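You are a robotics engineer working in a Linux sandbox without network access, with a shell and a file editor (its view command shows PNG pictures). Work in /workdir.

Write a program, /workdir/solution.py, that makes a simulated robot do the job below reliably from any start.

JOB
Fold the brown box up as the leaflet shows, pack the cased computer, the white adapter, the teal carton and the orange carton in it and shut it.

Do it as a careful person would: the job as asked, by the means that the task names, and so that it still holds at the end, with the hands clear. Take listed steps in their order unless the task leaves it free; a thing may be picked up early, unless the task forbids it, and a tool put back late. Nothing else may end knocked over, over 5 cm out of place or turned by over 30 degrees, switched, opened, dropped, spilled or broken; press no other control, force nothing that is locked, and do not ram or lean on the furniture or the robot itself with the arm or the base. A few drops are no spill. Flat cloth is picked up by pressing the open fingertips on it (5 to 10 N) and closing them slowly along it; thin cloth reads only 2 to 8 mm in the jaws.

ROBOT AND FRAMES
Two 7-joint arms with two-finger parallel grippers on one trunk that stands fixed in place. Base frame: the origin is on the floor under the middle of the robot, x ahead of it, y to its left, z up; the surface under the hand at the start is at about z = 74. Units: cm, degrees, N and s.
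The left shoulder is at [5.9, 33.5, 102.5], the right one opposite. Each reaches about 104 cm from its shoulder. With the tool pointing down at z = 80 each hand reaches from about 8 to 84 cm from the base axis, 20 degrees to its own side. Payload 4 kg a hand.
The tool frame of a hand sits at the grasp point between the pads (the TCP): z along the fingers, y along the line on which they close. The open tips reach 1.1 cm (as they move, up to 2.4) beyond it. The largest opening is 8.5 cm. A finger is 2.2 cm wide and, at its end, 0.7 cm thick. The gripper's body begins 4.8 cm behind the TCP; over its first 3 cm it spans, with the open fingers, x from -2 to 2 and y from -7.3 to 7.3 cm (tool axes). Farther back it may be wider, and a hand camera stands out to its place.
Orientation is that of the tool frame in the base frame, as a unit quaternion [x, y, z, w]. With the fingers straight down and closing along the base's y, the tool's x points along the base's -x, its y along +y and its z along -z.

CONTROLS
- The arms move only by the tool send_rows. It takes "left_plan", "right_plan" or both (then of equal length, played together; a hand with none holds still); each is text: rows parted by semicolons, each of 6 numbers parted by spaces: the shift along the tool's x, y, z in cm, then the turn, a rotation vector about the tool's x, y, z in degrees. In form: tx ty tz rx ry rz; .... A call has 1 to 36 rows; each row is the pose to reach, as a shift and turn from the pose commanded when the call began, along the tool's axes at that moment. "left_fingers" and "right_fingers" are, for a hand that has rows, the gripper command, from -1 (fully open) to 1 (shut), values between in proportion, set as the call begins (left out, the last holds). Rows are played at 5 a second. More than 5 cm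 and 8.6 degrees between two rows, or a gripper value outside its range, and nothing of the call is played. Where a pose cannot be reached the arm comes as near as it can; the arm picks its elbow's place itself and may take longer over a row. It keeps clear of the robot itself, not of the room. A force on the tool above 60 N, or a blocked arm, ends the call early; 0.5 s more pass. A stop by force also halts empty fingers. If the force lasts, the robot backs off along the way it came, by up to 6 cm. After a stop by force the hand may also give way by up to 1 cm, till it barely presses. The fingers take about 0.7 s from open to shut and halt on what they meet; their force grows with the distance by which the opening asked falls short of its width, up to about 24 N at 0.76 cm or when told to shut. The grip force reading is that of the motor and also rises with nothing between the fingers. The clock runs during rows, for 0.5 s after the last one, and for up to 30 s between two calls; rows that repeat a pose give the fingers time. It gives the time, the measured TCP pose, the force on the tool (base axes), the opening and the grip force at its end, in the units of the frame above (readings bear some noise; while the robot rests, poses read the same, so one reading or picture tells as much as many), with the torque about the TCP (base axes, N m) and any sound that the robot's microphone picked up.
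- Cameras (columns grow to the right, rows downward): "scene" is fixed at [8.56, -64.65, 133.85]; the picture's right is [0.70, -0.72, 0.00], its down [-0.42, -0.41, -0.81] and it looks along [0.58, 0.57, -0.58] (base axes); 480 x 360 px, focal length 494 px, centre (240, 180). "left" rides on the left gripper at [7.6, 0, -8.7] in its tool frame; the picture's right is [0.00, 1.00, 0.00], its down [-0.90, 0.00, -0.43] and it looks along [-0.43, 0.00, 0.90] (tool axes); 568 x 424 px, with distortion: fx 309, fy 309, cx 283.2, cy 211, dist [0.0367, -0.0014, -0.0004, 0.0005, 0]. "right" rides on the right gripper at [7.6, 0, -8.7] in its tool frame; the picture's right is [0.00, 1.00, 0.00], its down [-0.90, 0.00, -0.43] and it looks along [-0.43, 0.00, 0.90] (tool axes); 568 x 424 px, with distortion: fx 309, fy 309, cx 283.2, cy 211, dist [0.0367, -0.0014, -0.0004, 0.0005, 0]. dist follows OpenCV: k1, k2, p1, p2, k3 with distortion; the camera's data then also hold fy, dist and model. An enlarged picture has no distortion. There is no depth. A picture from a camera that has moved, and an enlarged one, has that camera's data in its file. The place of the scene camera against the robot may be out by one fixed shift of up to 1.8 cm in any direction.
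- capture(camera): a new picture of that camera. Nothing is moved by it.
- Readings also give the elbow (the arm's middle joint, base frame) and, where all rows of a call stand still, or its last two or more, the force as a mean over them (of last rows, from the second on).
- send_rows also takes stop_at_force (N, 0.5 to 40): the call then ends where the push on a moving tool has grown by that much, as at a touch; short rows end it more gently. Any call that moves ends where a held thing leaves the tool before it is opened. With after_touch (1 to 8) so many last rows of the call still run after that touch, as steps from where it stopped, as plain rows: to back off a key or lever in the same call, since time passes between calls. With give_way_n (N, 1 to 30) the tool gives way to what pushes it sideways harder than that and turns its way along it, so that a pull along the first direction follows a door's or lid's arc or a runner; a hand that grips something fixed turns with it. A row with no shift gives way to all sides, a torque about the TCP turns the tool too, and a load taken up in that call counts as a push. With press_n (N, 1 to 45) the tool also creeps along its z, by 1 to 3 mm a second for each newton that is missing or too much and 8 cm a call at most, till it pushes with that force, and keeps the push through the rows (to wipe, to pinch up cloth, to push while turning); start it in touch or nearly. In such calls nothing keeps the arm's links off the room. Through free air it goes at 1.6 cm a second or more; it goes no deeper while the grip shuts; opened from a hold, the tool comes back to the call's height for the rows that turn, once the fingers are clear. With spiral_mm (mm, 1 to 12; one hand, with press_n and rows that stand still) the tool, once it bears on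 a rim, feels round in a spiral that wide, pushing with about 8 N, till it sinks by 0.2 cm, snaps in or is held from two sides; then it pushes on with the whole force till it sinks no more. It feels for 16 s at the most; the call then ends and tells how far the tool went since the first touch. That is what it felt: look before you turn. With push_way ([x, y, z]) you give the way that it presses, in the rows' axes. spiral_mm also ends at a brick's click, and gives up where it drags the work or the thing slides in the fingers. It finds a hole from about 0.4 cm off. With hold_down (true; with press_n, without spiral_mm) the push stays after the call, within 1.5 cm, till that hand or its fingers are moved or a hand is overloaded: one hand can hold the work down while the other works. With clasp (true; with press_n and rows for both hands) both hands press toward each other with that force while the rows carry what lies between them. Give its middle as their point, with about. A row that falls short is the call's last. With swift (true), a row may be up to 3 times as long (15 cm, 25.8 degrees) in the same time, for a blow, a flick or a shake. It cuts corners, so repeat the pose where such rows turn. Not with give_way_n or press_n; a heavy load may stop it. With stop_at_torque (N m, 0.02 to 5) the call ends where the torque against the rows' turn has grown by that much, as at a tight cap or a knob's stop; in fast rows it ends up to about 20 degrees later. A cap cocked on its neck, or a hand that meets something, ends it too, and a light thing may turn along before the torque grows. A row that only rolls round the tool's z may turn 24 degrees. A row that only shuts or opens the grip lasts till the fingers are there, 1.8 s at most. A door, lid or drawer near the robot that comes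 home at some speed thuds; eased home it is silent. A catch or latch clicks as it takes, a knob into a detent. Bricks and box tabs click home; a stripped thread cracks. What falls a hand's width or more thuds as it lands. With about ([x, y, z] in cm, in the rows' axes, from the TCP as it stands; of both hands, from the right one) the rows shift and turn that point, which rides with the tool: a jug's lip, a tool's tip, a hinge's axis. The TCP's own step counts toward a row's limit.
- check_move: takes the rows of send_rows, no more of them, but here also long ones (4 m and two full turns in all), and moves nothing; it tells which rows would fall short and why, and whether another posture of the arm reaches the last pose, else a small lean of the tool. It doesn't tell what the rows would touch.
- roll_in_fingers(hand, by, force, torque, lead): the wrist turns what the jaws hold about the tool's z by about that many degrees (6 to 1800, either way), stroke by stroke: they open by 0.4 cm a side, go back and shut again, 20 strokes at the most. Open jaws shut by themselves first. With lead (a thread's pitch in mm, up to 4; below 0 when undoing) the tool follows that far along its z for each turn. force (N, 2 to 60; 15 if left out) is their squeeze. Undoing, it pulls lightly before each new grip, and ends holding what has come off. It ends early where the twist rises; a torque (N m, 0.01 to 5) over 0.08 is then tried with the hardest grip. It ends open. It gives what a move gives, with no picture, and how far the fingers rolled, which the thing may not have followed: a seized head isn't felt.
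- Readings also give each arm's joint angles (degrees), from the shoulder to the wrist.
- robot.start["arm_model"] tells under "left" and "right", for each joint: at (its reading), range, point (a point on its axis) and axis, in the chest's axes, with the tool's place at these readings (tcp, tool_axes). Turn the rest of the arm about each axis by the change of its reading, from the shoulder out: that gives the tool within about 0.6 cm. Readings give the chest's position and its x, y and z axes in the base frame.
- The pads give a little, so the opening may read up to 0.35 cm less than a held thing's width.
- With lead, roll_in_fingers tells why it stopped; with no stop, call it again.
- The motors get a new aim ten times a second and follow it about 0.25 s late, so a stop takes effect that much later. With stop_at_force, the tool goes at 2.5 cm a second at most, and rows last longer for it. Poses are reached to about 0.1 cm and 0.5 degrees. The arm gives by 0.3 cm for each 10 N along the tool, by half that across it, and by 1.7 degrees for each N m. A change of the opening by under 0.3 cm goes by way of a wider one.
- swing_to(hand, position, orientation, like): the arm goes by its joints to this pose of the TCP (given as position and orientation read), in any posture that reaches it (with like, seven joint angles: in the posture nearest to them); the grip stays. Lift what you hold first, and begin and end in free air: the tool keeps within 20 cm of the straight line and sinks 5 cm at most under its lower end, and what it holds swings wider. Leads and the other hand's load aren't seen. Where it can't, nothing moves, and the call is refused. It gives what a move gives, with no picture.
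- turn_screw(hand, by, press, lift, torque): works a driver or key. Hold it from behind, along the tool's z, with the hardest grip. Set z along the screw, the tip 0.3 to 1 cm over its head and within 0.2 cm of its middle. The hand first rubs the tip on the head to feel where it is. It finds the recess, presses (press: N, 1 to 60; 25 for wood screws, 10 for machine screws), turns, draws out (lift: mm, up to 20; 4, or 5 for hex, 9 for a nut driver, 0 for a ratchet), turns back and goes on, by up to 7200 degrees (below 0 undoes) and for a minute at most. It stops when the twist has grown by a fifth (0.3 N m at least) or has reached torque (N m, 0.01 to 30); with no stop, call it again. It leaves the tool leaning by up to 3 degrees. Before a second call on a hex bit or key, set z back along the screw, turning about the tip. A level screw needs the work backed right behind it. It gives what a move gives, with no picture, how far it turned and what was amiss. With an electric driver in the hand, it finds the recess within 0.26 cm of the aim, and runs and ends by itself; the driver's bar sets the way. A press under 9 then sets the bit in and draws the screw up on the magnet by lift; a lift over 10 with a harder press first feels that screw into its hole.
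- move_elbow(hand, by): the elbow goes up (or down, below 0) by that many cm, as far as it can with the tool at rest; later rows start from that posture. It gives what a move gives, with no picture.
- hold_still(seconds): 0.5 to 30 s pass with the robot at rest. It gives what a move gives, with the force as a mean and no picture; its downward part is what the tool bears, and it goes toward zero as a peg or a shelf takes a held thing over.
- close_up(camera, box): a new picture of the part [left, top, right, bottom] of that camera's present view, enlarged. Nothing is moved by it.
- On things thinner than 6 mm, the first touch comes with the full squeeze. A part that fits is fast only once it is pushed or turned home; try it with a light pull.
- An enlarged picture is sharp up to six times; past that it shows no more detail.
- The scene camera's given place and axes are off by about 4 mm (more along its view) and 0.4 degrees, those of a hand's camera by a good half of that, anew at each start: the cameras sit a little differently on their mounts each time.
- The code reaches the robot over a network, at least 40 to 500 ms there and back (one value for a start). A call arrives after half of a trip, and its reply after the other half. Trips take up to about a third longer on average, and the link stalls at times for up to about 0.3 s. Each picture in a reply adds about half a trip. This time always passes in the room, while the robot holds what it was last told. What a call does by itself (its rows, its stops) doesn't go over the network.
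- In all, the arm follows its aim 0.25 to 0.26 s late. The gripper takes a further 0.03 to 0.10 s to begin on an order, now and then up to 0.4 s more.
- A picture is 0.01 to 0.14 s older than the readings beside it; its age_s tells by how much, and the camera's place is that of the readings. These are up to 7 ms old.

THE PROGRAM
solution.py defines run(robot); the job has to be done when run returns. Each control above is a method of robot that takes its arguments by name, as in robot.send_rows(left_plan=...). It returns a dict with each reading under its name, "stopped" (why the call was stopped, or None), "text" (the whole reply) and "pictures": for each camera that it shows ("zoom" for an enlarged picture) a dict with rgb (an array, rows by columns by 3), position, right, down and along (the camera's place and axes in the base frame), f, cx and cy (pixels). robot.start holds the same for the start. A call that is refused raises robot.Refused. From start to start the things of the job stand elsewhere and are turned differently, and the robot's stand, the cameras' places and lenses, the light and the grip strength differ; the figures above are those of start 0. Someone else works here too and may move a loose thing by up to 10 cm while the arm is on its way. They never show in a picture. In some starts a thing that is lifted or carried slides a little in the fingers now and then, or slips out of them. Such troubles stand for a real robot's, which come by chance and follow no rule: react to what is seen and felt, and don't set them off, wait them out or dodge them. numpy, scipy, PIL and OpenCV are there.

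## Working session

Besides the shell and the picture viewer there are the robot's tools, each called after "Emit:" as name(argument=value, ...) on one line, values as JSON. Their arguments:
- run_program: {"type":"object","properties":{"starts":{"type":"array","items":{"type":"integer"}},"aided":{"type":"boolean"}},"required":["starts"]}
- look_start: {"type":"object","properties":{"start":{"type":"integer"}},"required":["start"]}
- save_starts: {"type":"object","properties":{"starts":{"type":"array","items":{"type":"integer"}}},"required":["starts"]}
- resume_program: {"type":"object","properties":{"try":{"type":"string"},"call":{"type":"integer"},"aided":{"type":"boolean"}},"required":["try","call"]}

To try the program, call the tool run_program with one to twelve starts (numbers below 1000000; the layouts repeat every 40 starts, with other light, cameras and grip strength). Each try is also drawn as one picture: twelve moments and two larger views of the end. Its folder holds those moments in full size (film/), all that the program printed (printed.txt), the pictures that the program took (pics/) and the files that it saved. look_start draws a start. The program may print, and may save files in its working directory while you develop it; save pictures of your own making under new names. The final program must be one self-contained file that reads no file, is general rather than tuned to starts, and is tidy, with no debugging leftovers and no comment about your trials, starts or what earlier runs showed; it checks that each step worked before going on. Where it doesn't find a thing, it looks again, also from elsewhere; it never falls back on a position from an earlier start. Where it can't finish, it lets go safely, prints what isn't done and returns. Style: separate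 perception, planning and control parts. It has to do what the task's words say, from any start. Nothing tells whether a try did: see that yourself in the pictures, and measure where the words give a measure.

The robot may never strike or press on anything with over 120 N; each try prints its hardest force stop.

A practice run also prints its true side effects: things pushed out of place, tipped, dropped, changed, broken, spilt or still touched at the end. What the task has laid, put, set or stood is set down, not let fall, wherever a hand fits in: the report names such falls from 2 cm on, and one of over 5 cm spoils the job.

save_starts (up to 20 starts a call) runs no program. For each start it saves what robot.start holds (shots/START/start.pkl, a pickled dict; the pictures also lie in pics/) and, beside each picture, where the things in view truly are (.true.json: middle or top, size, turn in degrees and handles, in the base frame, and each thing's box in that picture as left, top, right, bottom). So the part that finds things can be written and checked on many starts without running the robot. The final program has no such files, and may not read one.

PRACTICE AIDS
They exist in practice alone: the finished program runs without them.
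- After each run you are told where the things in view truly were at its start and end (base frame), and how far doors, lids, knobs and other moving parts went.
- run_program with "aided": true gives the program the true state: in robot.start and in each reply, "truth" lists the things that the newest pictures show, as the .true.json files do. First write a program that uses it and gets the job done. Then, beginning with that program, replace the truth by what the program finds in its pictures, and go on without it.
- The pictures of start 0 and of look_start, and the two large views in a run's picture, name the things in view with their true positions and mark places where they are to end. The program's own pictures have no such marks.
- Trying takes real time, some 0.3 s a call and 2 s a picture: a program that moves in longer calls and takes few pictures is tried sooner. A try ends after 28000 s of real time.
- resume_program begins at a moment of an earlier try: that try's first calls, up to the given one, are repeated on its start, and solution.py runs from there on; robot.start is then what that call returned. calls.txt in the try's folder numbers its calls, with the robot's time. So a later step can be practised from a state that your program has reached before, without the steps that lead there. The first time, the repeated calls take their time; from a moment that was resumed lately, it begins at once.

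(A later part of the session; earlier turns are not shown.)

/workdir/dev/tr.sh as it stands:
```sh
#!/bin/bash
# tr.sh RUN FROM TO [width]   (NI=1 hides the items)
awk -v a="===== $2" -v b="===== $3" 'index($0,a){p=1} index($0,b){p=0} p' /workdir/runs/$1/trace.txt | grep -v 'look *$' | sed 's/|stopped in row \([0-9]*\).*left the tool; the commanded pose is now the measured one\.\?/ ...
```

Emit:
run_program(starts=[95,111,116,103,81,84,85,86,87,88], aided=true)

```text
start 95: the program ran to its end; ended at 885 s after 433 calls; force stops 0; side effects: none; picture: runs/066_start95/film.png
truly, at the start (base frame, cm): brown box middle [54.1, -8.3, 74.1], turned -168.0 degrees; cased computer middle [71.6, 13.2, 75.3], turned -172.0 degrees; brown box inside top [54.2, -8.4, 74.3], turned -168.0 degrees; white adapter middle [51.7, 17.9, 75.2], turned 101.0 degrees; teal carton middle [81.4, 24.4, 75.2], turned -120.0 degrees; orange carton middle [70.0, 26.2, 75.1], turned 15.0 degrees; brown box right side middle [42.7, -10.7, 74.1], turned to 0.0 degrees (shut 90.0, open 0.0); brown box right back ear middle [44.7, -19.9, 74.1], turned to 0.0 degrees (shut 90.0, open 0.0); brown box right front ear middle [40.7, -1.3, 74.1], turned to 0.0 degrees (shut 90.0, open 0.0); white spacer middle [63.2, 57.0, 75.1], turned -90.0 degrees; brown box back wall middle [56.1, -17.5, 74.1], turned to -0.0 degrees (shut 90.0, open 0.0); brown box front wall middle [52.1, 1.0, 74.1], turned to -0.0 degrees (shut 90.0, open 0.0); copper heat sink middle [54.7, 61.5, 74.7], turned -100.0 degrees; brown box wall top middle [51.6, 3.3, 74.1], turned to -0.0 degrees (shut 90.0, open 0.0); brown box inner wall middle [51.2, 5.6, 74.1], turned to 0.0 degrees (shut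 90.0, open 0.0); white spacer middle [63.2, 61.6, 75.1], turned -87.0 degrees
truly, at the end (base frame, cm): brown box middle [50.2, -8.3, 74.1], turned 178.0 degrees; cased computer middle [53.8, -10.2, 75.6], turned 178.0 degrees; brown box inside top [50.2, -8.5, 74.3], turned 178.0 degrees; white adapter middle [45.4, -11.3, 75.5], turned -1.0 degrees; teal carton middle [46.1, -5.4, 75.5], turned 179.0 degrees; orange carton middle [54.1, -5.4, 75.4], turned -2.0 degrees; brown box back wall middle [50.0, -15.8, 76.2], turned to 87.1 degrees (shut 90.0, open 0.0); brown box wall top middle [50.4, -1.2, 78.3], turned to 82.4 degrees (shut 90.0, open 0.0); brown box left back ear middle [57.3, -15.6, 76.2], turned to 89.5 degrees (shut 90.0, open 0.0); brown box right back ear middle [42.7, -15.2, 76.2], turned to 89.6 degrees (shut 90.0, open 0.0); brown box lid middle [50.2, -9.0, 78.0], turned to 95.0 degrees (shut 90.0, open 0.0); brown box front wall middle [50.5, -0.9, 76.2], turned to 89.3 degrees (shut 90.0, open 0.0); brown box inner wall middle [50.4, -1.6, 76.3], turned to 96.5 degrees (shut 90.0, open 0.0); brown box left lid wing middle [59.1, -9.1, 76.5], turned to 100.1 degrees (shut 90.0, open 0.0); brown box right lid wing middle [41.0, -8.5, 76.4], turned to 90.3 degrees (shut 90.0, open 0.0); brown box left side middle [59.9, -8.6, 76.2], turned to 89.5 degrees (shut 90.0, open 0.0)
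truly, parts that move: brown box right side turns from 90 (shut) to 0 (open) degrees: 0 at the start, 0 to 134.7 on the way, 89.5 at the end; brown box right back ear turns from 90 (shut) to 0 (open) degrees: 0 at the start, -1 to 145.5 on the way, 89.6 at the end; brown box right front ear turns from 90 (shut) to 0 (open) degrees: 0 at the start, -1 to 152.2 on the way, 89.5 at the end; brown box back wall turns from 90 (shut) to 0 (open) degrees: -0 at the start, -0.5 to 90.6 on the way, 87.1 at the end; brown box front wall turns from 90 (shut) to 0 (open) degrees: -0 at the start, -0 to 91.7 on the way, 89.3 at the end; brown box wall top turns from 90 (shut) to 0 (open) degrees: -0 at the start, -0.3 to 98.6 on the way, 82.4 at the end; brown box inner wall turns from 90 (shut) to 0 (open) degrees: 0 at the start, 0 to 108.9 on the way, 96.5 at the end; brown box right lid wing turns from 90 (shut) to 0 (open) degrees: 0 at the start, 0 to 172 on the way, 90.3 at the end
The box is folded, packed and shut.

start 111: the program ran to its end; ended at 846 s after 413 calls; force stops 0; side effects: none; picture: runs/066_start111/film.png
truly, at the start (base frame, cm): brown box middle [54.7, -11.8, 74.1], turned 168.0 degrees; cased computer middle [59.8, 18.5, 75.3], turned -17.0 degrees; brown box inside top [54.7, -12.0, 74.3], turned 168.0 degrees; white adapter middle [48.8, 12.4, 75.2], turned -20.0 degrees; teal carton middle [76.9, 28.9, 75.2], turned -157.0 degrees; orange carton middle [52.6, 27.6, 75.1], turned -132.0 degrees; brown box right back ear middle [41.3, -18.6, 74.1], turned to 0.0 degrees (shut 90.0, open 0.0); brown box right side middle [43.2, -9.4, 74.1], turned to 0.0 degrees (shut 90.0, open 0.0); brown box back wall middle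 [52.7, -21.1, 74.1], turned to -0.0 degrees (shut 90.0, open 0.0); brown box right lid wing middle [40.3, -27.9, 74.1], turned to 0.0 degrees (shut 90.0, open 0.0); brown box right front ear middle [45.3, 0.1, 74.1], turned to 0.0 degrees (shut 90.0, open 0.0); brown box lid middle [50.8, -29.8, 74.1], turned to 0.0 degrees (shut 90.0, open 0.0); brown box front wall middle [56.7, -2.6, 74.1], turned to -0.0 degrees (shut 90.0, open 0.0); brown box wall top middle [57.2, -0.2, 74.1], turned to -0.0 degrees (shut 90.0, open 0.0); brown box left back ear middle [64.1, -23.5, 74.1], turned to 0.0 degrees (shut 90.0, open 0.0); brown box inner wall middle [57.7, 2.1, 74.1], turned to 0.0 degrees (shut 90.0, open 0.0)
truly, at the end (base frame, cm): brown box middle [53.6, -6.7, 74.1], turned -180.0 degrees; cased computer middle [57.1, -8.8, 75.6], turned 0.0 degrees; brown box inside top [53.6, -6.9, 74.3], turned -180.0 degrees; white adapter middle [48.7, -9.7, 75.5], turned 0.0 degrees; teal carton middle [49.5, -3.9, 75.5], turned 180.0 degrees; orange carton middle [57.4, -3.6, 75.4], turned 0.0 degrees; brown box back wall middle [53.6, -14.3, 76.2], turned to 87.1 degrees (shut 90.0, open 0.0); brown box wall top middle [53.5, 0.4, 78.3], turned to 81.9 degrees (shut 90.0, open 0.0); brown box left back ear middle [60.9, -13.8, 76.2], turned to 89.5 degrees (shut 90.0, open 0.0); brown box right back ear middle [46.2, -13.9, 76.2], turned to 89.6 degrees (shut 90.0, open 0.0); brown box lid middle [53.6, -7.5, 78.0], turned to 95.0 degrees (shut 90.0, open 0.0); brown box front wall middle [53.5, 0.7, 76.2], turned to 89.3 degrees (shut 90.0, open 0.0); brown box inner wall middle [53.5, 0.0, 76.3], turned to 97.0 degrees (shut 90.0, open 0.0); brown box left lid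 wing middle [62.7, -7.2, 76.4], turned to 93.7 degrees (shut 90.0, open 0.0); brown box right lid wing middle [44.4, -7.3, 76.4], turned to 89.9 degrees (shut 90.0, open 0.0); brown box left side middle [63.2, -6.7, 76.2], turned to 89.5 degrees (shut 90.0, open 0.0)
truly, parts that move: brown box right back ear turns from 90 (shut) to 0 (open) degrees: 0 at the start, -0.9 to 150.1 on the way, 89.6 at the end; brown box right side turns from 90 (shut) to 0 (open) degrees: 0 at the start, 0 to 134.7 on the way, 89.5 at the end; brown box back wall turns from 90 (shut) to 0 (open) degrees: -0 at the start, -0.8 to 90.6 on the way, 87.1 at the end; brown box right lid wing turns from 90 (shut) to 0 (open) degrees: 0 at the start, 0 to 162.8 on the way, 89.9 at the end; brown box right front ear turns from 90 (shut) to 0 (open) degrees: 0 at the start, -0.9 to 154 on the way, 89.5 at the end; brown box lid turns from 90 (shut) to 0 (open) degrees: 0 at the start, -4.5 to 95 on the way, 95 at the end; brown box front wall turns from 90 (shut) to 0 (open) degrees: -0 at the start, -0 to 91.8 on the way, 89.3 at the end; brown box wall top turns from 90 (shut) to 0 (open) degrees: -0 at the start, -0.2 to 98.7 on the way, 81.9 at the end
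The box is folded, packed and shut.

start 116: the program ran to its end; ended at 342 s after 142 calls; force stops 0; side effects: none; picture: runs/066_start116/film.png
truly, at the start (base frame, cm): brown box middle [65.1, -24.5, 74.1], turned -159.0 degrees; cased computer middle [68.8, 8.2, 75.3], turned -158.0 degrees; brown box inside top [65.2, -24.6, 74.3], turned -159.0 degrees; white adapter middle [56.5, 14.4, 75.2], turned -108.0 degrees; teal carton middle [78.9, -3.5, 75.2], turned 66.0 degrees; orange carton middle [69.4, -2.2, 75.1], turned 103.0 degrees; brown box right front ear middle [50.7, -19.7, 74.1], turned to 0.0 degrees (shut 90.0, open 0.0); brown box right side middle [54.2, -28.7, 74.1], turned to 0.0 degrees (shut 90.0, open 0.0); brown box right back ear middle [57.6, -37.5, 74.1], turned to 0.0 degrees (shut 90.0, open 0.0); brown box front wall middle [61.7, -15.6, 74.1], turned to -0.0 degrees (shut 90.0, open 0.0); brown box wall top middle [60.9, -13.4, 74.1], turned to -0.0 degrees (shut 90.0, open 0.0); brown box inner wall middle [60.0, -11.2, 74.1], turned to 0.0 degrees (shut 90.0, open 0.0); brown box back wall middle [68.5, -33.3, 74.1], turned to -0.0 degrees (shut 90.0, open 0.0); brown box right lid wing middle [61.8, -45.8, 74.1], turned to 0.0 degrees (shut 90.0, open 0.0); brown box left front ear middle [72.6, -11.3, 74.1], turned to 0.0 degrees (shut 90.0, open 0.0); brown box left side middle [76.1, -20.3, 74.1], turned to 0.0 degrees (shut 90.0, open 0.0)
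truly, at the end (base frame, cm): brown box middle [60.1, -28.9, 74.1], turned -180.0 degrees; cased computer middle [68.8, 8.2, 75.3], turned -158.0 degrees; brown box inside top [60.1, -29.0, 74.3], turned -180.0 degrees; white adapter middle [56.5, 14.4, 75.2], turned -108.0 degrees; teal carton middle [78.9, -3.5, 75.2], turned 66.0 degrees; orange carton middle [69.4, -2.2, 75.1], turned 103.0 degrees; brown box front wall middle [60.1, -19.4, 74.2], turned to 0.1 degrees (shut 90.0, open 0.0); brown box wall top middle [60.1, -17.0, 74.2], turned to 1.5 degrees (shut 90.0, open 0.0); brown box inner wall middle [60.0, -14.6, 74.2], turned to -1.0 degrees (shut 90.0, open 0.0); brown box right front ear middle [52.7, -21.6, 76.5], turned to 85.4 degrees (shut 90.0, open 0.0); brown box left front ear middle [67.6, -21.6, 76.7], turned to 85.5 degrees (shut 90.0, open 0.0); brown box right side middle [50.1, -28.9, 76.2], turned to 81.9 degrees (shut 90.0, open 0.0); brown box left side middle [70.1, -28.8, 76.2], turned to 77.7 degrees (shut 90.0, open 0.0); brown box right back ear middle [52.4, -36.1, 76.5], turned to 86.0 degrees (shut 90.0, open 0.0); brown box left back ear middle [67.9, -36.2, 76.6], turned to 82.6 degrees (shut 90.0, open 0.0); brown box back wall middle [60.1, -38.3, 74.2], turned to 0.0 degrees (shut 90.0, open 0.0)
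truly, parts that move: brown box right front ear turns from 90 (shut) to 0 (open) degrees: 0 at the start, -6.3 to 151.1 on the way, 85.4 at the end; brown box right side turns from 90 (shut) to 0 (open) degrees: 0 at the start, 0 to 137.3 on the way, 81.9 at the end; brown box right back ear turns from 90 (shut) to 0 (open) degrees: 0 at the start, -6.2 to 152.3 on the way, 86 at the end; brown box front wall turns from 90 (shut) to 0 (open) degrees: -0 at the start, -0.1 to 13 on the way, 0.1 at the end; brown box wall top turns from 90 (shut) to 0 (open) degrees: -0 at the start, -0.2 to 16.7 on the way, 1.5 at the end; brown box inner wall turns from 90 (shut) to 0 (open) degrees: 0 at the start, -1 to 14.4 on the way, -1 at the end; brown box back wall turns from 90 (shut) to 0 (open) degrees: -0 at the start, -0.2 to 0.1 on the way, 0 at the end; brown box right lid wing turns from 90 (shut) to 0 (open) degrees: 0 at the start, 0 to 0.4 on the way, 0.3 at the end
Stopped: an arm fell short of a pose. Not done: raise the front wall, lock the front wall, pack the four things, move the tray to the middle, fold the back wall and the flap, fold the wings, raise the lid, shut the lid.
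The left hand could not be taken clear: an arm fell short of a pose

start 103: the program ran to its end; ended at 973 s after 454 calls; force stops 0; side effects: none; picture: runs/066_start103/film.png
truly, at the start (base frame, cm): brown box middle [63.8, -0.8, 74.1], turned 174.0 degrees; cased computer middle [81.7, 22.1, 75.3], turned -20.0 degrees; brown box inside top [63.8, -0.9, 74.3], turned 174.0 degrees; white adapter middle [87.6, 32.4, 75.2], turned 8.0 degrees; teal carton middle [72.3, 27.0, 75.2], turned -109.0 degrees; orange carton middle [62.2, 23.1, 75.1], turned -80.0 degrees; brown box right back ear middle [51.3, -8.9, 74.1], turned to 0.0 degrees (shut 90.0, open 0.0); brown box right lid wing middle [51.3, -18.3, 74.1], turned to 0.0 degrees (shut 90.0, open 0.0); brown box back wall middle [62.9, -10.2, 74.1], turned to -0.0 degrees (shut 90.0, open 0.0); brown box lid middle [62.0, -19.1, 74.1], turned to 0.0 degrees (shut 90.0, open 0.0); brown box right side middle [52.2, 0.4, 74.1], turned to 0.0 degrees (shut 90.0, open 0.0); copper heat sink middle [64.7, 66.5, 74.7], turned -100.0 degrees; brown box lid flap middle [61.1, -27.5, 74.1], turned to 0.0 degrees (shut 90.0, open 0.0); white spacer middle [73.2, 62.0, 75.1], turned -90.0 degrees; white spacer middle [73.2, 66.6, 75.1], turned -87.0 degrees; brown box left lid wing middle [72.6, -20.5, 74.1], turned to 0.0 degrees (shut 90.0, open 0.0)
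truly, at the end (base frame, cm): brown box middle [61.1, -4.9, 74.1], turned -179.0 degrees; cased computer middle [64.0, -6.2, 75.6], turned 2.0 degrees; brown box inside top [61.1, -5.1, 74.3], turned -179.0 degrees; white adapter middle [56.5, -8.1, 75.5], turned 1.0 degrees; teal carton middle [57.0, -2.0, 75.5], turned -174.0 degrees; orange carton middle [65.1, -1.4, 75.4], turned 2.0 degrees; brown box back wall middle [61.3, -12.4, 76.2], turned to 87.0 degrees (shut 90.0, open 0.0); brown box wall top middle [61.0, 2.2, 78.3], turned to 82.0 degrees (shut 90.0, open 0.0); brown box right back ear middle [54.0, -12.2, 76.2], turned to 89.3 degrees (shut 90.0, open 0.0); brown box front wall middle [61.0, 2.5, 76.2], turned to 89.3 degrees (shut 90.0, open 0.0); brown box left back ear middle [68.6, -11.8, 76.2], turned to 89.5 degrees (shut 90.0, open 0.0); brown box lid middle [61.2, -5.6, 78.0], turned to 94.6 degrees (shut 90.0, open 0.0); brown box inner wall middle [61.0, 1.8, 76.3], turned to 96.9 degrees (shut 90.0, open 0.0); brown box right lid wing middle [51.9, -5.6, 76.5], turned to 89.5 degrees (shut 90.0, open 0.0); brown box right side middle [51.5, -5.1, 76.2], turned to 89.4 degrees (shut 90.0, open 0.0); brown box left lid wing middle [70.3, -5.2, 76.5], turned to 91.1 degrees (shut 90.0, open 0.0)
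truly, parts that move: brown box right back ear turns from 90 (shut) to 0 (open) degrees: 0 at the start, 0 to 155.3 on the way, 89.3 at the end; brown box right lid wing turns from 90 (shut) to 0 (open) degrees: 0 at the start, 0 to 165.9 on the way, 89.5 at the end; brown box back wall turns from 90 (shut) to 0 (open) degrees: -0 at the start, -0.9 to 90.6 on the way, 87 at the end; brown box lid turns from 90 (shut) to 0 (open) degrees: 0 at the start, -11.6 to 94.6 on the way, 94.6 at the end; brown box right side turns from 90 (shut) to 0 (open) degrees: 0 at the start, 0 to 133.4 on the way, 89.4 at the end; brown box lid flap turns from 90 (shut) to 0 (open) degrees: 0 at the start, -6.7 to 103.1 on the way, 84.9 at the end; brown box left lid wing turns from 90 (shut) to 0 (open) degrees: 0 at the start, 0 to 157.3 on the way, 91.1 at the end; brown box left back ear turns from 90 (shut) to 0 (open) degrees: 0 at the start, -0.1 to 152.8 on the way, 89.5 at the end
The box is folded, packed and shut.

start 81: the program ran to its end; ended at 890 s after 436 calls; force stops 0; side effects: none; picture: runs/066_start81/film.png
truly, at the start (base frame, cm): brown box middle [62.1, -22.5, 74.1], turned -176.0 degrees; cased computer middle [74.7, 1.1, 75.3], turned -25.0 degrees; brown box inside top [62.1, -22.7, 74.3], turned -176.0 degrees; white adapter middle [56.4, 3.9, 75.2], turned 49.0 degrees; teal carton middle [74.8, 11.0, 75.2], turned 141.0 degrees; orange carton middle [64.6, 4.6, 75.1], turned 157.0 degrees; brown box right back ear middle [51.2, -32.8, 74.1], turned to 0.0 degrees (shut 90.0, open 0.0); brown box right side middle [50.4, -23.4, 74.1], turned to 0.0 degrees (shut 90.0, open 0.0); brown box right lid wing middle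 [52.8, -42.0, 74.1], turned to 0.0 degrees (shut 90.0, open 0.0); brown box right front ear middle [49.7, -13.8, 74.1], turned to 0.0 degrees (shut 90.0, open 0.0); brown box back wall middle [62.8, -32.0, 74.1], turned to -0.0 degrees (shut 90.0, open 0.0); brown box lid middle [63.5, -40.9, 74.1], turned to 0.0 degrees (shut 90.0, open 0.0); brown box front wall middle [61.4, -13.1, 74.1], turned to -0.0 degrees (shut 90.0, open 0.0); brown box wall top middle [61.2, -10.7, 74.1], turned to -0.0 degrees (shut 90.0, open 0.0); brown box inner wall middle [61.0, -8.4, 74.1], turned to 0.0 degrees (shut 90.0, open 0.0); brown box lid flap middle [64.2, -49.4, 74.1], turned to 0.0 degrees (shut 90.0, open 0.0)
truly, at the end (base frame, cm): brown box middle [60.2, -4.9, 74.1], turned -180.0 degrees; cased computer middle [64.2, -6.8, 75.6], turned 0.0 degrees; brown box inside top [60.2, -5.1, 74.3], turned -180.0 degrees; white adapter middle [55.2, -8.1, 75.5], turned 0.0 degrees; teal carton middle [56.1, -2.3, 75.5], turned -180.0 degrees; orange carton middle [64.3, -1.8, 75.4], turned 180.0 degrees; brown box back wall middle [60.2, -12.4, 76.2], turned to 87.1 degrees (shut 90.0, open 0.0); brown box wall top middle [60.2, 2.2, 78.3], turned to 81.3 degrees (shut 90.0, open 0.0); brown box left back ear middle [67.6, -12.0, 76.2], turned to 89.4 degrees (shut 90.0, open 0.0); brown box right back ear middle [52.9, -12.0, 76.2], turned to 89.3 degrees (shut 90.0, open 0.0); brown box front wall middle [60.2, 2.5, 76.2], turned to 89.3 degrees (shut 90.0, open 0.0); brown box inner wall middle [60.2, 1.8, 76.3], turned to 97.6 degrees (shut 90.0, open 0.0); brown box lid middle [60.2, -5.6, 78.0], turned to 95.0 degrees (shut 90.0, open 0.0); brown box left lid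 wing middle [69.3, -5.4, 76.5], turned to 95.8 degrees (shut 90.0, open 0.0); brown box right lid wing middle [51.0, -5.4, 76.4], turned to 89.2 degrees (shut 90.0, open 0.0); brown box left side middle [69.9, -4.9, 76.2], turned to 89.5 degrees (shut 90.0, open 0.0)
truly, parts that move: brown box right back ear turns from 90 (shut) to 0 (open) degrees: 0 at the start, -5.3 to 151.8 on the way, 89.3 at the end; brown box right side turns from 90 (shut) to 0 (open) degrees: 0 at the start, 0 to 136.9 on the way, 89.5 at the end; brown box right lid wing turns from 90 (shut) to 0 (open) degrees: 0 at the start, 0 to 165.2 on the way, 89.2 at the end; brown box right front ear turns from 90 (shut) to 0 (open) degrees: 0 at the start, -5.3 to 152.6 on the way, 89.5 at the end; brown box back wall turns from 90 (shut) to 0 (open) degrees: -0 at the start, -0.6 to 90.6 on the way, 87.1 at the end; brown box lid turns from 90 (shut) to 0 (open) degrees: 0 at the start, -5.5 to 95 on the way, 95 at the end; brown box front wall turns from 90 (shut) to 0 (open) degrees: -0 at the start, -0 to 91.7 on the way, 89.3 at the end; brown box wall top turns from 90 (shut) to 0 (open) degrees: -0 at the start, -0.2 to 98.2 on the way, 81.3 at the end
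The box is folded, packed and shut.

start 84: the program ran to its end; ended at 921 s after 438 calls; force stops 0; side effects: none; picture: runs/066_start84/film.png
truly, at the start (base frame, cm): brown box middle [57.6, -3.6, 74.1], turned -164.0 degrees; cased computer middle [60.0, 33.6, 75.3], turned -98.0 degrees; brown box inside top [57.7, -3.8, 74.3], turned -164.0 degrees; white adapter middle [43.3, 26.4, 75.2], turned 131.0 degrees; teal carton middle [65.9, 23.8, 75.2], turned -174.0 degrees; orange carton middle [51.9, 19.2, 75.1], turned -3.0 degrees; brown box right side middle [46.4, -6.9, 74.1], turned to 0.0 degrees (shut 90.0, open 0.0); brown box right back ear middle [49.1, -15.9, 74.1], turned to 0.0 degrees (shut 90.0, open 0.0); brown box right front ear middle [43.7, 2.3, 74.1], turned to 0.0 degrees (shut 90.0, open 0.0); brown box back wall middle [60.3, -12.7, 74.1], turned to -0.0 degrees (shut 90.0, open 0.0); brown box right lid wing middle [52.6, -24.6, 74.1], turned to 0.0 degrees (shut 90.0, open 0.0); brown box front wall middle [55.0, 5.5, 74.1], turned to -0.0 degrees (shut 90.0, open 0.0); brown box wall top middle [54.3, 7.8, 74.1], turned to -0.0 degrees (shut 90.0, open 0.0); brown box lid middle [62.8, -21.3, 74.1], turned to 0.0 degrees (shut 90.0, open 0.0); brown box inner wall middle [53.6, 10.0, 74.1], turned to 0.0 degrees (shut 90.0, open 0.0); brown box left side middle [68.9, -0.3, 74.1], turned to 0.0 degrees (shut 90.0, open 0.0)
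truly, at the end (base frame, cm): brown box middle [55.4, -5.5, 74.1], turned -178.0 degrees; cased computer middle [58.5, -7.5, 75.6], turned -178.0 degrees; brown box inside top [55.4, -5.6, 74.3], turned -178.0 degrees; white adapter middle [50.8, -9.0, 75.5], turned -178.0 degrees; teal carton middle [51.3, -3.0, 75.5], turned -176.0 degrees; orange carton middle [59.5, -2.3, 75.4], turned 1.0 degrees; brown box wall top middle [55.1, 1.6, 78.3], turned to 80.9 degrees (shut 90.0, open 0.0); brown box back wall middle [55.7, -13.0, 76.2], turned to 87.1 degrees (shut 90.0, open 0.0); brown box right back ear middle [48.3, -12.8, 76.2], turned to 89.5 degrees (shut 90.0, open 0.0); brown box front wall middle [55.1, 2.0, 76.2], turned to 89.3 degrees (shut 90.0, open 0.0); brown box inner wall middle [55.1, 1.3, 76.3], turned to 98.0 degrees (shut 90.0, open 0.0); brown box left back ear middle [63.0, -12.2, 76.2], turned to 89.7 degrees (shut 90.0, open 0.0); brown box lid middle [55.4, -6.2, 78.0], turned to 94.9 degrees (shut 90.0, open 0.0); brown box right lid wing middle [46.2, -6.3, 76.5], turned to 90.2 degrees (shut 90.0, open 0.0); brown box right side middle [45.7, -5.9, 76.2], turned to 89.5 degrees (shut 90.0, open 0.0); brown box left lid wing middle [64.5, -5.6, 76.5], turned to 93.5 degrees (shut 90.0, open 0.0)
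truly, parts that move: brown box right side turns from 90 (shut) to 0 (open) degrees: 0 at the start, 0 to 137.1 on the way, 89.5 at the end; brown box right back ear turns from 90 (shut) to 0 (open) degrees: 0 at the start, -5.7 to 155.5 on the way, 89.5 at the end; brown box right front ear turns from 90 (shut) to 0 (open) degrees: 0 at the start, -5.7 to 148.8 on the way, 89.5 at the end; brown box back wall turns from 90 (shut) to 0 (open) degrees: -0 at the start, -0.8 to 90.6 on the way, 87.1 at the end; brown box right lid wing turns from 90 (shut) to 0 (open) degrees: 0 at the start, 0 to 162.1 on the way, 90.2 at the end; brown box front wall turns from 90 (shut) to 0 (open) degrees: -0 at the start, -0.2 to 91.8 on the way, 89.3 at the end; brown box wall top turns from 90 (shut) to 0 (open) degrees: -0 at the start, -0.3 to 97.7 on the way, 80.9 at the end; brown box lid turns from 90 (shut) to 0 (open) degrees: 0 at the start, -7.2 to 94.9 on the way, 94.9 at the end
The box is folded, packed and shut.

start 85: the program ran to its end; ended at 902 s after 444 calls; force stops 0; side effects: none; picture: runs/066_start85/film.png
truly, at the start (base frame, cm): brown box middle [60.9, -3.6, 74.1], turned 175.0 degrees; cased computer middle [77.0, 27.9, 75.3], turned 100.0 degrees; brown box inside top [60.8, -3.7, 74.3], turned 175.0 degrees; white adapter middle [55.5, 22.4, 75.2], turned -131.0 degrees; teal carton middle [61.5, 35.4, 75.2], turned -1.0 degrees; orange carton middle [64.1, 17.1, 75.1], turned -99.0 degrees; brown box right back ear middle [48.4, -11.9, 74.1], turned to 0.0 degrees (shut 90.0, open 0.0); brown box right lid wing middle [48.5, -21.2, 74.1], turned to 0.0 degrees (shut 90.0, open 0.0); brown box right side middle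 [49.2, -2.5, 74.1], turned to 0.0 degrees (shut 90.0, open 0.0); brown box back wall middle [60.0, -13.0, 74.1], turned to -0.0 degrees (shut 90.0, open 0.0); brown box lid middle [59.2, -21.9, 74.1], turned to 0.0 degrees (shut 90.0, open 0.0); brown box right front ear middle [50.1, 7.1, 74.1], turned to 0.0 degrees (shut 90.0, open 0.0); white spacer middle [63.2, 62.0, 75.1], turned -90.0 degrees; brown box lid flap middle [58.5, -30.4, 74.1], turned to 0.0 degrees (shut 90.0, open 0.0); copper heat sink middle [54.7, 66.5, 74.7], turned -100.0 degrees; brown box front wall middle [61.7, 5.9, 74.1], turned to -0.0 degrees (shut 90.0, open 0.0)
truly, at the end (base frame, cm): brown box middle [50.2, -7.8, 74.1], turned -179.0 degrees; cased computer middle [53.9, -9.6, 75.6], turned 1.0 degrees; brown box inside top [50.2, -8.0, 74.3], turned -179.0 degrees; white adapter middle [45.3, -10.7, 75.5], turned -179.0 degrees; teal carton middle [46.1, -5.0, 75.5], turned 1.0 degrees; orange carton middle [54.2, -4.6, 75.4], turned 1.0 degrees; brown box back wall middle [50.2, -15.3, 76.2], turned to 87.1 degrees (shut 90.0, open 0.0); brown box wall top middle [50.1, -0.7, 78.3], turned to 82.3 degrees (shut 90.0, open 0.0); brown box left back ear middle [57.6, -14.8, 76.2], turned to 89.5 degrees (shut 90.0, open 0.0); brown box right back ear middle [42.9, -15.0, 76.2], turned to 89.3 degrees (shut 90.0, open 0.0); brown box lid middle [50.2, -8.5, 78.0], turned to 95.1 degrees (shut 90.0, open 0.0); brown box front wall middle [50.1, -0.4, 76.2], turned to 89.3 degrees (shut 90.0, open 0.0); brown box inner wall middle [50.1, -1.1, 76.3], turned to 96.6 degrees (shut 90.0, open 0.0); brown box left lid wing middle [59.3, -8.2, 76.4], turned to 93.8 degrees (shut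 90.0, open 0.0); brown box right lid wing middle [41.0, -8.4, 76.4], turned to 90.8 degrees (shut 90.0, open 0.0); brown box left side middle [59.8, -7.7, 76.2], turned to 89.5 degrees (shut 90.0, open 0.0)
truly, parts that move: brown box right back ear turns from 90 (shut) to 0 (open) degrees: 0 at the start, -9.2 to 149.5 on the way, 89.3 at the end; brown box right lid wing turns from 90 (shut) to 0 (open) degrees: 0 at the start, -3.3 to 159.7 on the way, 90.8 at the end; brown box right side turns from 90 (shut) to 0 (open) degrees: 0 at the start, -0.3 to 138.7 on the way, 89.6 at the end; brown box back wall turns from 90 (shut) to 0 (open) degrees: -0 at the start, -0.7 to 90.6 on the way, 87.1 at the end; brown box lid turns from 90 (shut) to 0 (open) degrees: 0 at the start, -5.6 to 95.1 on the way, 95.1 at the end; brown box right front ear turns from 90 (shut) to 0 (open) degrees: 0 at the start, -9.2 to 149.5 on the way, 89.5 at the end; brown box lid flap turns from 90 (shut) to 0 (open) degrees: 0 at the start, -8 to 107.6 on the way, 84.4 at the end; brown box front wall turns from 90 (shut) to 0 (open) degrees: -0 at the start, -0 to 91 on the way, 89.3 at the end
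The box is folded, packed and shut.

start 86: the program ran to its end; ended at 965 s after 497 calls; force stops 0; side effects: none; picture: runs/066_start86/film.png
truly, at the start (base frame, cm): brown box middle [61.7, -20.5, 74.1], turned -169.0 degrees; cased computer middle [71.5, 4.5, 75.3], turned 152.0 degrees; brown box inside top [61.7, -20.6, 74.3], turned -169.0 degrees; white adapter middle [58.4, 6.7, 75.2], turned -101.0 degrees; teal carton middle [82.8, 7.5, 75.2], turned -160.0 degrees; orange carton middle [56.3, 16.3, 75.1], turned -44.0 degrees; brown box right side middle [50.2, -22.8, 74.1], turned to 0.0 degrees (shut 90.0, open 0.0); brown box right front ear middle [48.3, -13.3, 74.1], turned to 0.0 degrees (shut 90.0, open 0.0); brown box right back ear middle [52.1, -32.0, 74.1], turned to 0.0 degrees (shut 90.0, open 0.0); brown box front wall middle [59.8, -11.2, 74.1], turned to -0.0 degrees (shut 90.0, open 0.0); brown box wall top middle [59.4, -8.8, 74.1], turned to -0.0 degrees (shut 90.0, open 0.0); brown box inner wall middle [58.9, -6.5, 74.1], turned to 0.0 degrees (shut 90.0, open 0.0); brown box back wall middle [63.6, -29.8, 74.1], turned to -0.0 degrees (shut 90.0, open 0.0); brown box right lid wing middle [54.9, -40.9, 74.1], turned to 0.0 degrees (shut 90.0, open 0.0); brown box left side middle [73.2, -18.2, 74.1], turned to 0.0 degrees (shut 90.0, open 0.0); brown box lid middle [65.4, -38.5, 74.1], turned to 0.0 degrees (shut 90.0, open 0.0)
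truly, at the end (base frame, cm): brown box middle [54.7, -6.2, 74.1], turned -179.0 degrees; cased computer middle [58.4, -8.4, 75.6], turned -179.0 degrees; brown box inside top [54.7, -6.3, 74.3], turned -179.0 degrees; white adapter middle [49.8, -9.1, 75.5], turned -178.0 degrees; teal carton middle [50.6, -3.5, 75.5], turned -179.0 degrees; orange carton middle [58.5, -2.8, 75.4], turned 1.0 degrees; brown box back wall middle [54.9, -13.7, 76.2], turned to 87.0 degrees (shut 90.0, open 0.0); brown box wall top middle [54.6, 0.9, 78.3], turned to 81.6 degrees (shut 90.0, open 0.0); brown box right back ear middle [47.5, -13.4, 76.2], turned to 89.4 degrees (shut 90.0, open 0.0); brown box left back ear middle [62.2, -13.1, 76.2], turned to 89.4 degrees (shut 90.0, open 0.0); brown box lid middle [54.8, -6.9, 78.0], turned to 94.8 degrees (shut 90.0, open 0.0); brown box front wall middle [54.6, 1.3, 76.2], turned to 89.3 degrees (shut 90.0, open 0.0); brown box inner wall middle [54.6, 0.6, 76.3], turned to 97.3 degrees (shut 90.0, open 0.0); brown box right lid wing middle [45.5, -6.8, 76.5], turned to 89.7 degrees (shut 90.0, open 0.0); brown box left lid wing middle [63.9, -6.5, 76.5], turned to 91.8 degrees (shut 90.0, open 0.0); brown box right side middle [45.1, -6.3, 76.2], turned to 89.4 degrees (shut 90.0, open 0.0)
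truly, parts that move: brown box right side turns from 90 (shut) to 0 (open) degrees: 0 at the start, 0 to 136.5 on the way, 89.4 at the end; brown box right front ear turns from 90 (shut) to 0 (open) degrees: 0 at the start, -4.4 to 149.1 on the way, 89.5 at the end; brown box right back ear turns from 90 (shut) to 0 (open) degrees: 0 at the start, -4.4 to 149.4 on the way, 89.4 at the end; brown box front wall turns from 90 (shut) to 0 (open) degrees: -0 at the start, -0.1 to 91.6 on the way, 89.3 at the end; brown box wall top turns from 90 (shut) to 0 (open) degrees: -0 at the start, -0.2 to 98.5 on the way, 81.6 at the end; brown box inner wall turns from 90 (shut) to 0 (open) degrees: 0 at the start, 0 to 109.1 on the way, 97.3 at the end; brown box back wall turns from 90 (shut) to 0 (open) degrees: -0 at the start, -0.7 to 90.6 on the way, 87 at the end; brown box right lid wing turns from 90 (shut) to 0 (open) degrees: 0 at the start, -6.2 to 172 on the way, 89.7 at the end
The box is folded, packed and shut.

start 87: the program ran to its end; ended at 906 s after 416 calls; force stops 0; side effects: none; picture: runs/066_start87/film.png
truly, at the start (base frame, cm): brown box middle [50.0, -24.0, 74.1], turned 159.0 degrees; cased computer middle [42.9, 0.3, 75.3], turned 67.0 degrees; brown box inside top [49.9, -24.1, 74.3], turned 159.0 degrees; white adapter middle [69.6, 12.5, 75.2], turned 128.0 degrees; teal carton middle [52.6, 7.1, 75.2], turned -73.0 degrees; orange carton middle [60.2, -3.7, 75.1], turned -124.0 degrees; brown box back wall middle [46.5, -32.8, 74.1], turned to -0.0 degrees (shut 90.0, open 0.0); brown box front wall middle [53.4, -15.2, 74.1], turned to -0.0 degrees (shut 90.0, open 0.0); brown box right side middle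 [39.1, -19.7, 74.1], turned to 0.0 degrees (shut 90.0, open 0.0); brown box wall top middle [54.3, -12.9, 74.1], turned to -0.0 degrees (shut 90.0, open 0.0); brown box left side middle [60.9, -28.3, 74.1], turned to 0.0 degrees (shut 90.0, open 0.0); brown box right back ear middle [35.6, -28.5, 74.1], turned to 0.0 degrees (shut 90.0, open 0.0); brown box right front ear middle [42.6, -10.7, 74.1], turned to 0.0 degrees (shut 90.0, open 0.0); brown box inner wall middle [55.2, -10.8, 74.1], turned to 0.0 degrees (shut 90.0, open 0.0); brown box left back ear middle [57.4, -37.0, 74.1], turned to 0.0 degrees (shut 90.0, open 0.0); brown box left front ear middle [64.4, -19.3, 74.1], turned to -0.0 degrees (shut 90.0, open 0.0)
truly, at the end (base frame, cm): brown box middle [54.4, -5.7, 74.1], turned -177.0 degrees; cased computer middle [57.9, -7.8, 75.6], turned 2.0 degrees; brown box inside top [54.4, -5.9, 74.3], turned -177.0 degrees; white adapter middle [50.1, -9.1, 75.5], turned -177.0 degrees; teal carton middle [50.1, -3.4, 75.5], turned -177.0 degrees; orange carton middle [58.2, -2.4, 75.4], turned 3.0 degrees; brown box back wall middle [54.9, -13.2, 76.2], turned to 87.0 degrees (shut 90.0, open 0.0); brown box wall top middle [54.1, 1.4, 78.3], turned to 81.6 degrees (shut 90.0, open 0.0); brown box right back ear middle [47.5, -13.2, 76.2], turned to 89.5 degrees (shut 90.0, open 0.0); brown box lid middle [54.5, -6.4, 78.1], turned to 93.9 degrees (shut 90.0, open 0.0); brown box front wall middle [54.0, 1.7, 76.2], turned to 89.3 degrees (shut 90.0, open 0.0); brown box left back ear middle [62.2, -12.4, 76.2], turned to 89.4 degrees (shut 90.0, open 0.0); brown box inner wall middle [54.1, 1.0, 76.3], turned to 97.3 degrees (shut 90.0, open 0.0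); brown box right lid wing middle [45.3, -6.7, 76.6], turned to 89.8 degrees (shut 90.0, open 0.0); brown box right side middle [44.8, -6.3, 76.2], turned to 89.2 degrees (shut 90.0, open 0.0); brown box left lid wing middle [63.6, -5.7, 76.6], turned to 93.2 degrees (shut 90.0, open 0.0)
truly, parts that move: brown box back wall turns from 90 (shut) to 0 (open) degrees: -0 at the start, -0.9 to 90.6 on the way, 87 at the end; brown box front wall turns from 90 (shut) to 0 (open) degrees: -0 at the start, -0 to 91.6 on the way, 89.3 at the end; brown box right side turns from 90 (shut) to 0 (open) degrees: 0 at the start, 0 to 135.6 on the way, 89.2 at the end; brown box wall top turns from 90 (shut) to 0 (open) degrees: -0 at the start, -0.2 to 98.4 on the way, 81.6 at the end; brown box left side turns from 90 (shut) to 0 (open) degrees: 0 at the start, 0 to 134.4 on the way, 88.6 at the end; brown box right back ear turns from 90 (shut) to 0 (open) degrees: 0 at the start, -2.7 to 157.9 on the way, 89.5 at the end; brown box right front ear turns from 90 (shut) to 0 (open) degrees: 0 at the start, -2.7 to 150 on the way, 89.5 at the end; brown box inner wall turns from 90 (shut) to 0 (open) degrees: 0 at the start, -1.3 to 108.6 on the way, 97.3 at the end
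The box is folded, packed and shut.

start 88: the program ran to its end; ended at 1026 s after 434 calls; force stops 0; side effects: none; picture: runs/066_start88/film.png
truly, at the start (base frame, cm): brown box middle [57.5, -6.6, 74.1], turned 167.0 degrees; cased computer middle [68.3, 14.9, 75.3], turned -22.0 degrees; brown box inside top [57.5, -6.8, 74.3], turned 167.0 degrees; white adapter middle [52.5, 16.9, 75.2], turned -130.0 degrees; teal carton middle [67.9, 25.8, 75.2], turned -53.0 degrees; orange carton middle [54.0, 26.4, 75.1], turned -129.0 degrees; brown box right back ear middle [44.1, -13.2, 74.1], turned to 0.0 degrees (shut 90.0, open 0.0); brown box right lid wing middle [42.9, -22.5, 74.1], turned to 0.0 degrees (shut 90.0, open 0.0); brown box right side middle [46.1, -4.0, 74.1], turned to 0.0 degrees (shut 90.0, open 0.0); brown box back wall middle [55.4, -15.8, 74.1], turned to -0.0 degrees (shut 90.0, open 0.0); brown box lid middle [53.5, -24.6, 74.1], turned to 0.0 degrees (shut 90.0, open 0.0); brown box lid flap middle [51.6, -32.9, 74.1], turned to 0.0 degrees (shut 90.0, open 0.0); brown box right front ear middle [48.2, 5.4, 74.1], turned to 0.0 degrees (shut 90.0, open 0.0); brown box left back ear middle [66.8, -18.4, 74.1], turned to 0.0 degrees (shut 90.0, open 0.0); brown box front wall middle [59.6, 2.6, 74.1], turned to -0.0 degrees (shut 90.0, open 0.0); brown box left lid wing middle [63.9, -27.2, 74.1], turned to 0.0 degrees (shut 90.0, open 0.0)
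truly, at the end (base frame, cm): brown box middle [50.5, -7.7, 74.1], turned -180.0 degrees; cased computer middle [54.1, -9.7, 75.6], turned 0.0 degrees; brown box inside top [50.5, -7.9, 74.3], turned -180.0 degrees; white adapter middle [45.7, -10.8, 75.5], turned -179.0 degrees; teal carton middle [46.2, -5.0, 75.5], turned 0.0 degrees; orange carton middle [54.3, -4.6, 75.4], turned 0.0 degrees; brown box back wall middle [50.6, -15.2, 76.2], turned to 87.1 degrees (shut 90.0, open 0.0); brown box wall top middle [50.5, -0.6, 78.3], turned to 84.3 degrees (shut 90.0, open 0.0); brown box right back ear middle [43.2, -14.8, 76.2], turned to 89.4 degrees (shut 90.0, open 0.0); brown box left back ear middle [57.9, -14.8, 76.2], turned to 89.4 degrees (shut 90.0, open 0.0); brown box front wall middle [50.5, -0.3, 76.2], turned to 89.3 degrees (shut 90.0, open 0.0); brown box lid middle [50.5, -8.4, 78.0], turned to 95.1 degrees (shut 90.0, open 0.0); brown box inner wall middle [50.5, -1.0, 76.3], turned to 94.7 degrees (shut 90.0, open 0.0); brown box right lid wing middle [41.3, -8.2, 76.4], turned to 90.1 degrees (shut 90.0, open 0.0); brown box left lid wing middle [59.7, -8.2, 76.4], turned to 90.1 degrees (shut 90.0, open 0.0); brown box right side middle [40.9, -7.7, 76.2], turned to 89.5 degrees (shut 90.0, open 0.0)
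truly, parts that move: brown box right back ear turns from 90 (shut) to 0 (open) degrees: 0 at the start, -3.9 to 158.3 on the way, 89.4 at the end; brown box right lid wing turns from 90 (shut) to 0 (open) degrees: 0 at the start, -0.2 to 164.2 on the way, 90.1 at the end; brown box right side turns from 90 (shut) to 0 (open) degrees: 0 at the start, 0 to 136.2 on the way, 89.5 at the end; brown box back wall turns from 90 (shut) to 0 (open) degrees: -0 at the start, -0.8 to 90.6 on the way, 87.1 at the end; brown box lid turns from 90 (shut) to 0 (open) degrees: 0 at the start, -4.3 to 95.1 on the way, 95.1 at the end; brown box lid flap turns from 90 (shut) to 0 (open) degrees: 0 at the start, -7.7 to 104.7 on the way, 84.4 at the end; brown box right front ear turns from 90 (shut) to 0 (open) degrees: 0 at the start, -3.9 to 157.7 on the way, 89.5 at the end; brown box left back ear turns from 90 (shut) to 0 (open) degrees: 0 at the start, -0.5 to 151.9 on the way, 89.4 at the end
The box is folded, packed and shut.
```

```bash
cd /workdir; NI=1 dev/tr.sh 066_start116 raise_front zzz 330; grep -n "Q\[" runs/066_start116/trace.txt | cut -c1-200 | head -20; grep '=====' runs/066_start116/trace.txt
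```

```text
===== raise_front [  11   64  -43   63   14   44 -127] [  6  16   4 115   1  23  -4]
126 raise_front R [-0.1 2.1 10.0 ] F[0 -1 0] o0.00 
127 raise_front.press.approach R [-0.1 2.2 2.0 ] F[0 0 0] o0.00 
128 raise_front.press R [-0.1 1.9 0.9] F[2 0 7] o0.00 
129 raise_front.press R [-0.1 1.9 0.8] F[2 0 13] o0.00 
130 raise_front.press R [-0.1 1.9 0.8] F[3 1 23] o0.00 
131 raise_front L [0.2 -12.9 6.3] F[1 0 0] o8.50 rhold22 
132 raise_front.catch.approach L [0.1 -12.9 0.5] F[0 0 0] o8.50 rhold23 
133 raise_front.catch L [0.1 -12.3 -0.9] F[0 0 1] o8.50 rhold23 
134 raise_front.catch L [0.0 -12.3 -0.9] F[1 0 2] o8.50 rhold23 
135 raise_front.catch L [0.0 -12.4 -0.9] F[0 0 4] o8.50 rhold23 
136 raise_front.catch L [-0.1 -11.8 -0.9] F[2 -8 5] o8.50 rhold22 
137 raise_front.catch L [-0.1 -11.8 -0.9] F[3 -12 7] o8.50 rhold22 
138 raise_front.catch L [-0.3 -10.3 3.1] F[-1 -10 3] o8.50 rhold22 |left hand out of reach, approached as far as the arm can: row 8 (row 8: joint 4 at its end (1 is at the shoulder); short by 0.8 cm and 0.0 degrees) IW14 WT17 FW13
TROUBLE an arm fell short of a pose
139 let_go.release.grip R [-0.2 2.2 0.9] F[0 0 1] o1.49 box[60.3,-28.9]-180t0 FW0 WT2 IW-1
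140 let_go.release.grip L [0.1 -9.4 2.9] F[0 0 0] o8.50 
141 let_go.<lambda>.lift R [0.0 2.1 18.6] F[0 0 -1] o1.49 
142 let_go.<lambda>.lift L [0.2 -9.4 5.7] F[0 -1 0] o8.50 |left hand out of reach, approached as far as the arm can: row 4 (row 4: joint 4 at its end (1 is at the shoulder); short by 2.1 cm and 0.0 degrees) 
3:1 t10 line_up.overview.swing L [42.1 12. 38.6] F[0 0 -1] o8.50 Q[-6 -7 -48 102 22 58 -51] 
4:2 t20 line_up.overview.swing R [42.1 -22. 38.7] F[-1 -1 1] o8.50 Q[27 -15 -4 111 20 55 -38] 
5:3 t22 line_up.overview L [42.2 12. 38.6] F[0 0 0] o0.00 Q[-6 -7 -48 103 21 57 -51] R [42.1 -22. 38.5] F[0 0 0] o0.02 Q[28 -15 -3 111 20 55 -38] 
33:28 t72 line_up.overview L [9.2 -42. 38.4] F[0 -1 0] o0.01 Q[0 -7 -43 104 22 57 -52] R [21. -9.8 38.8] F[1 0 0] o0.02 Q[12 -16 -14 110 14 54 -31] 
51:47 t108 line_up.overview L [14.4 -41.7 38.3] F[0 -1 0] o0.01 Q[-2 -7 -46 103 22 58 -53] R [17.7 -7.8 38.9] F[0 0 1] o0.02 Q[9 -16 -15 110 12 53 -30] 
===== line_up [  9  35 -32  68  18  82 141] [-32  35 -75  84  34  86 137]
===== fold_sides [ -2  -7 -46 103  22  58 -53] [ 15  34  35  84 -13  65 -68]
===== fold_ears [  27   69  -39   45   14   47 -134] [-10  18  -2 113  -9  24  17]
===== raise_front [  11   64  -43   63   14   44 -127] [  6  16   4 115   1  23  -4]
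```

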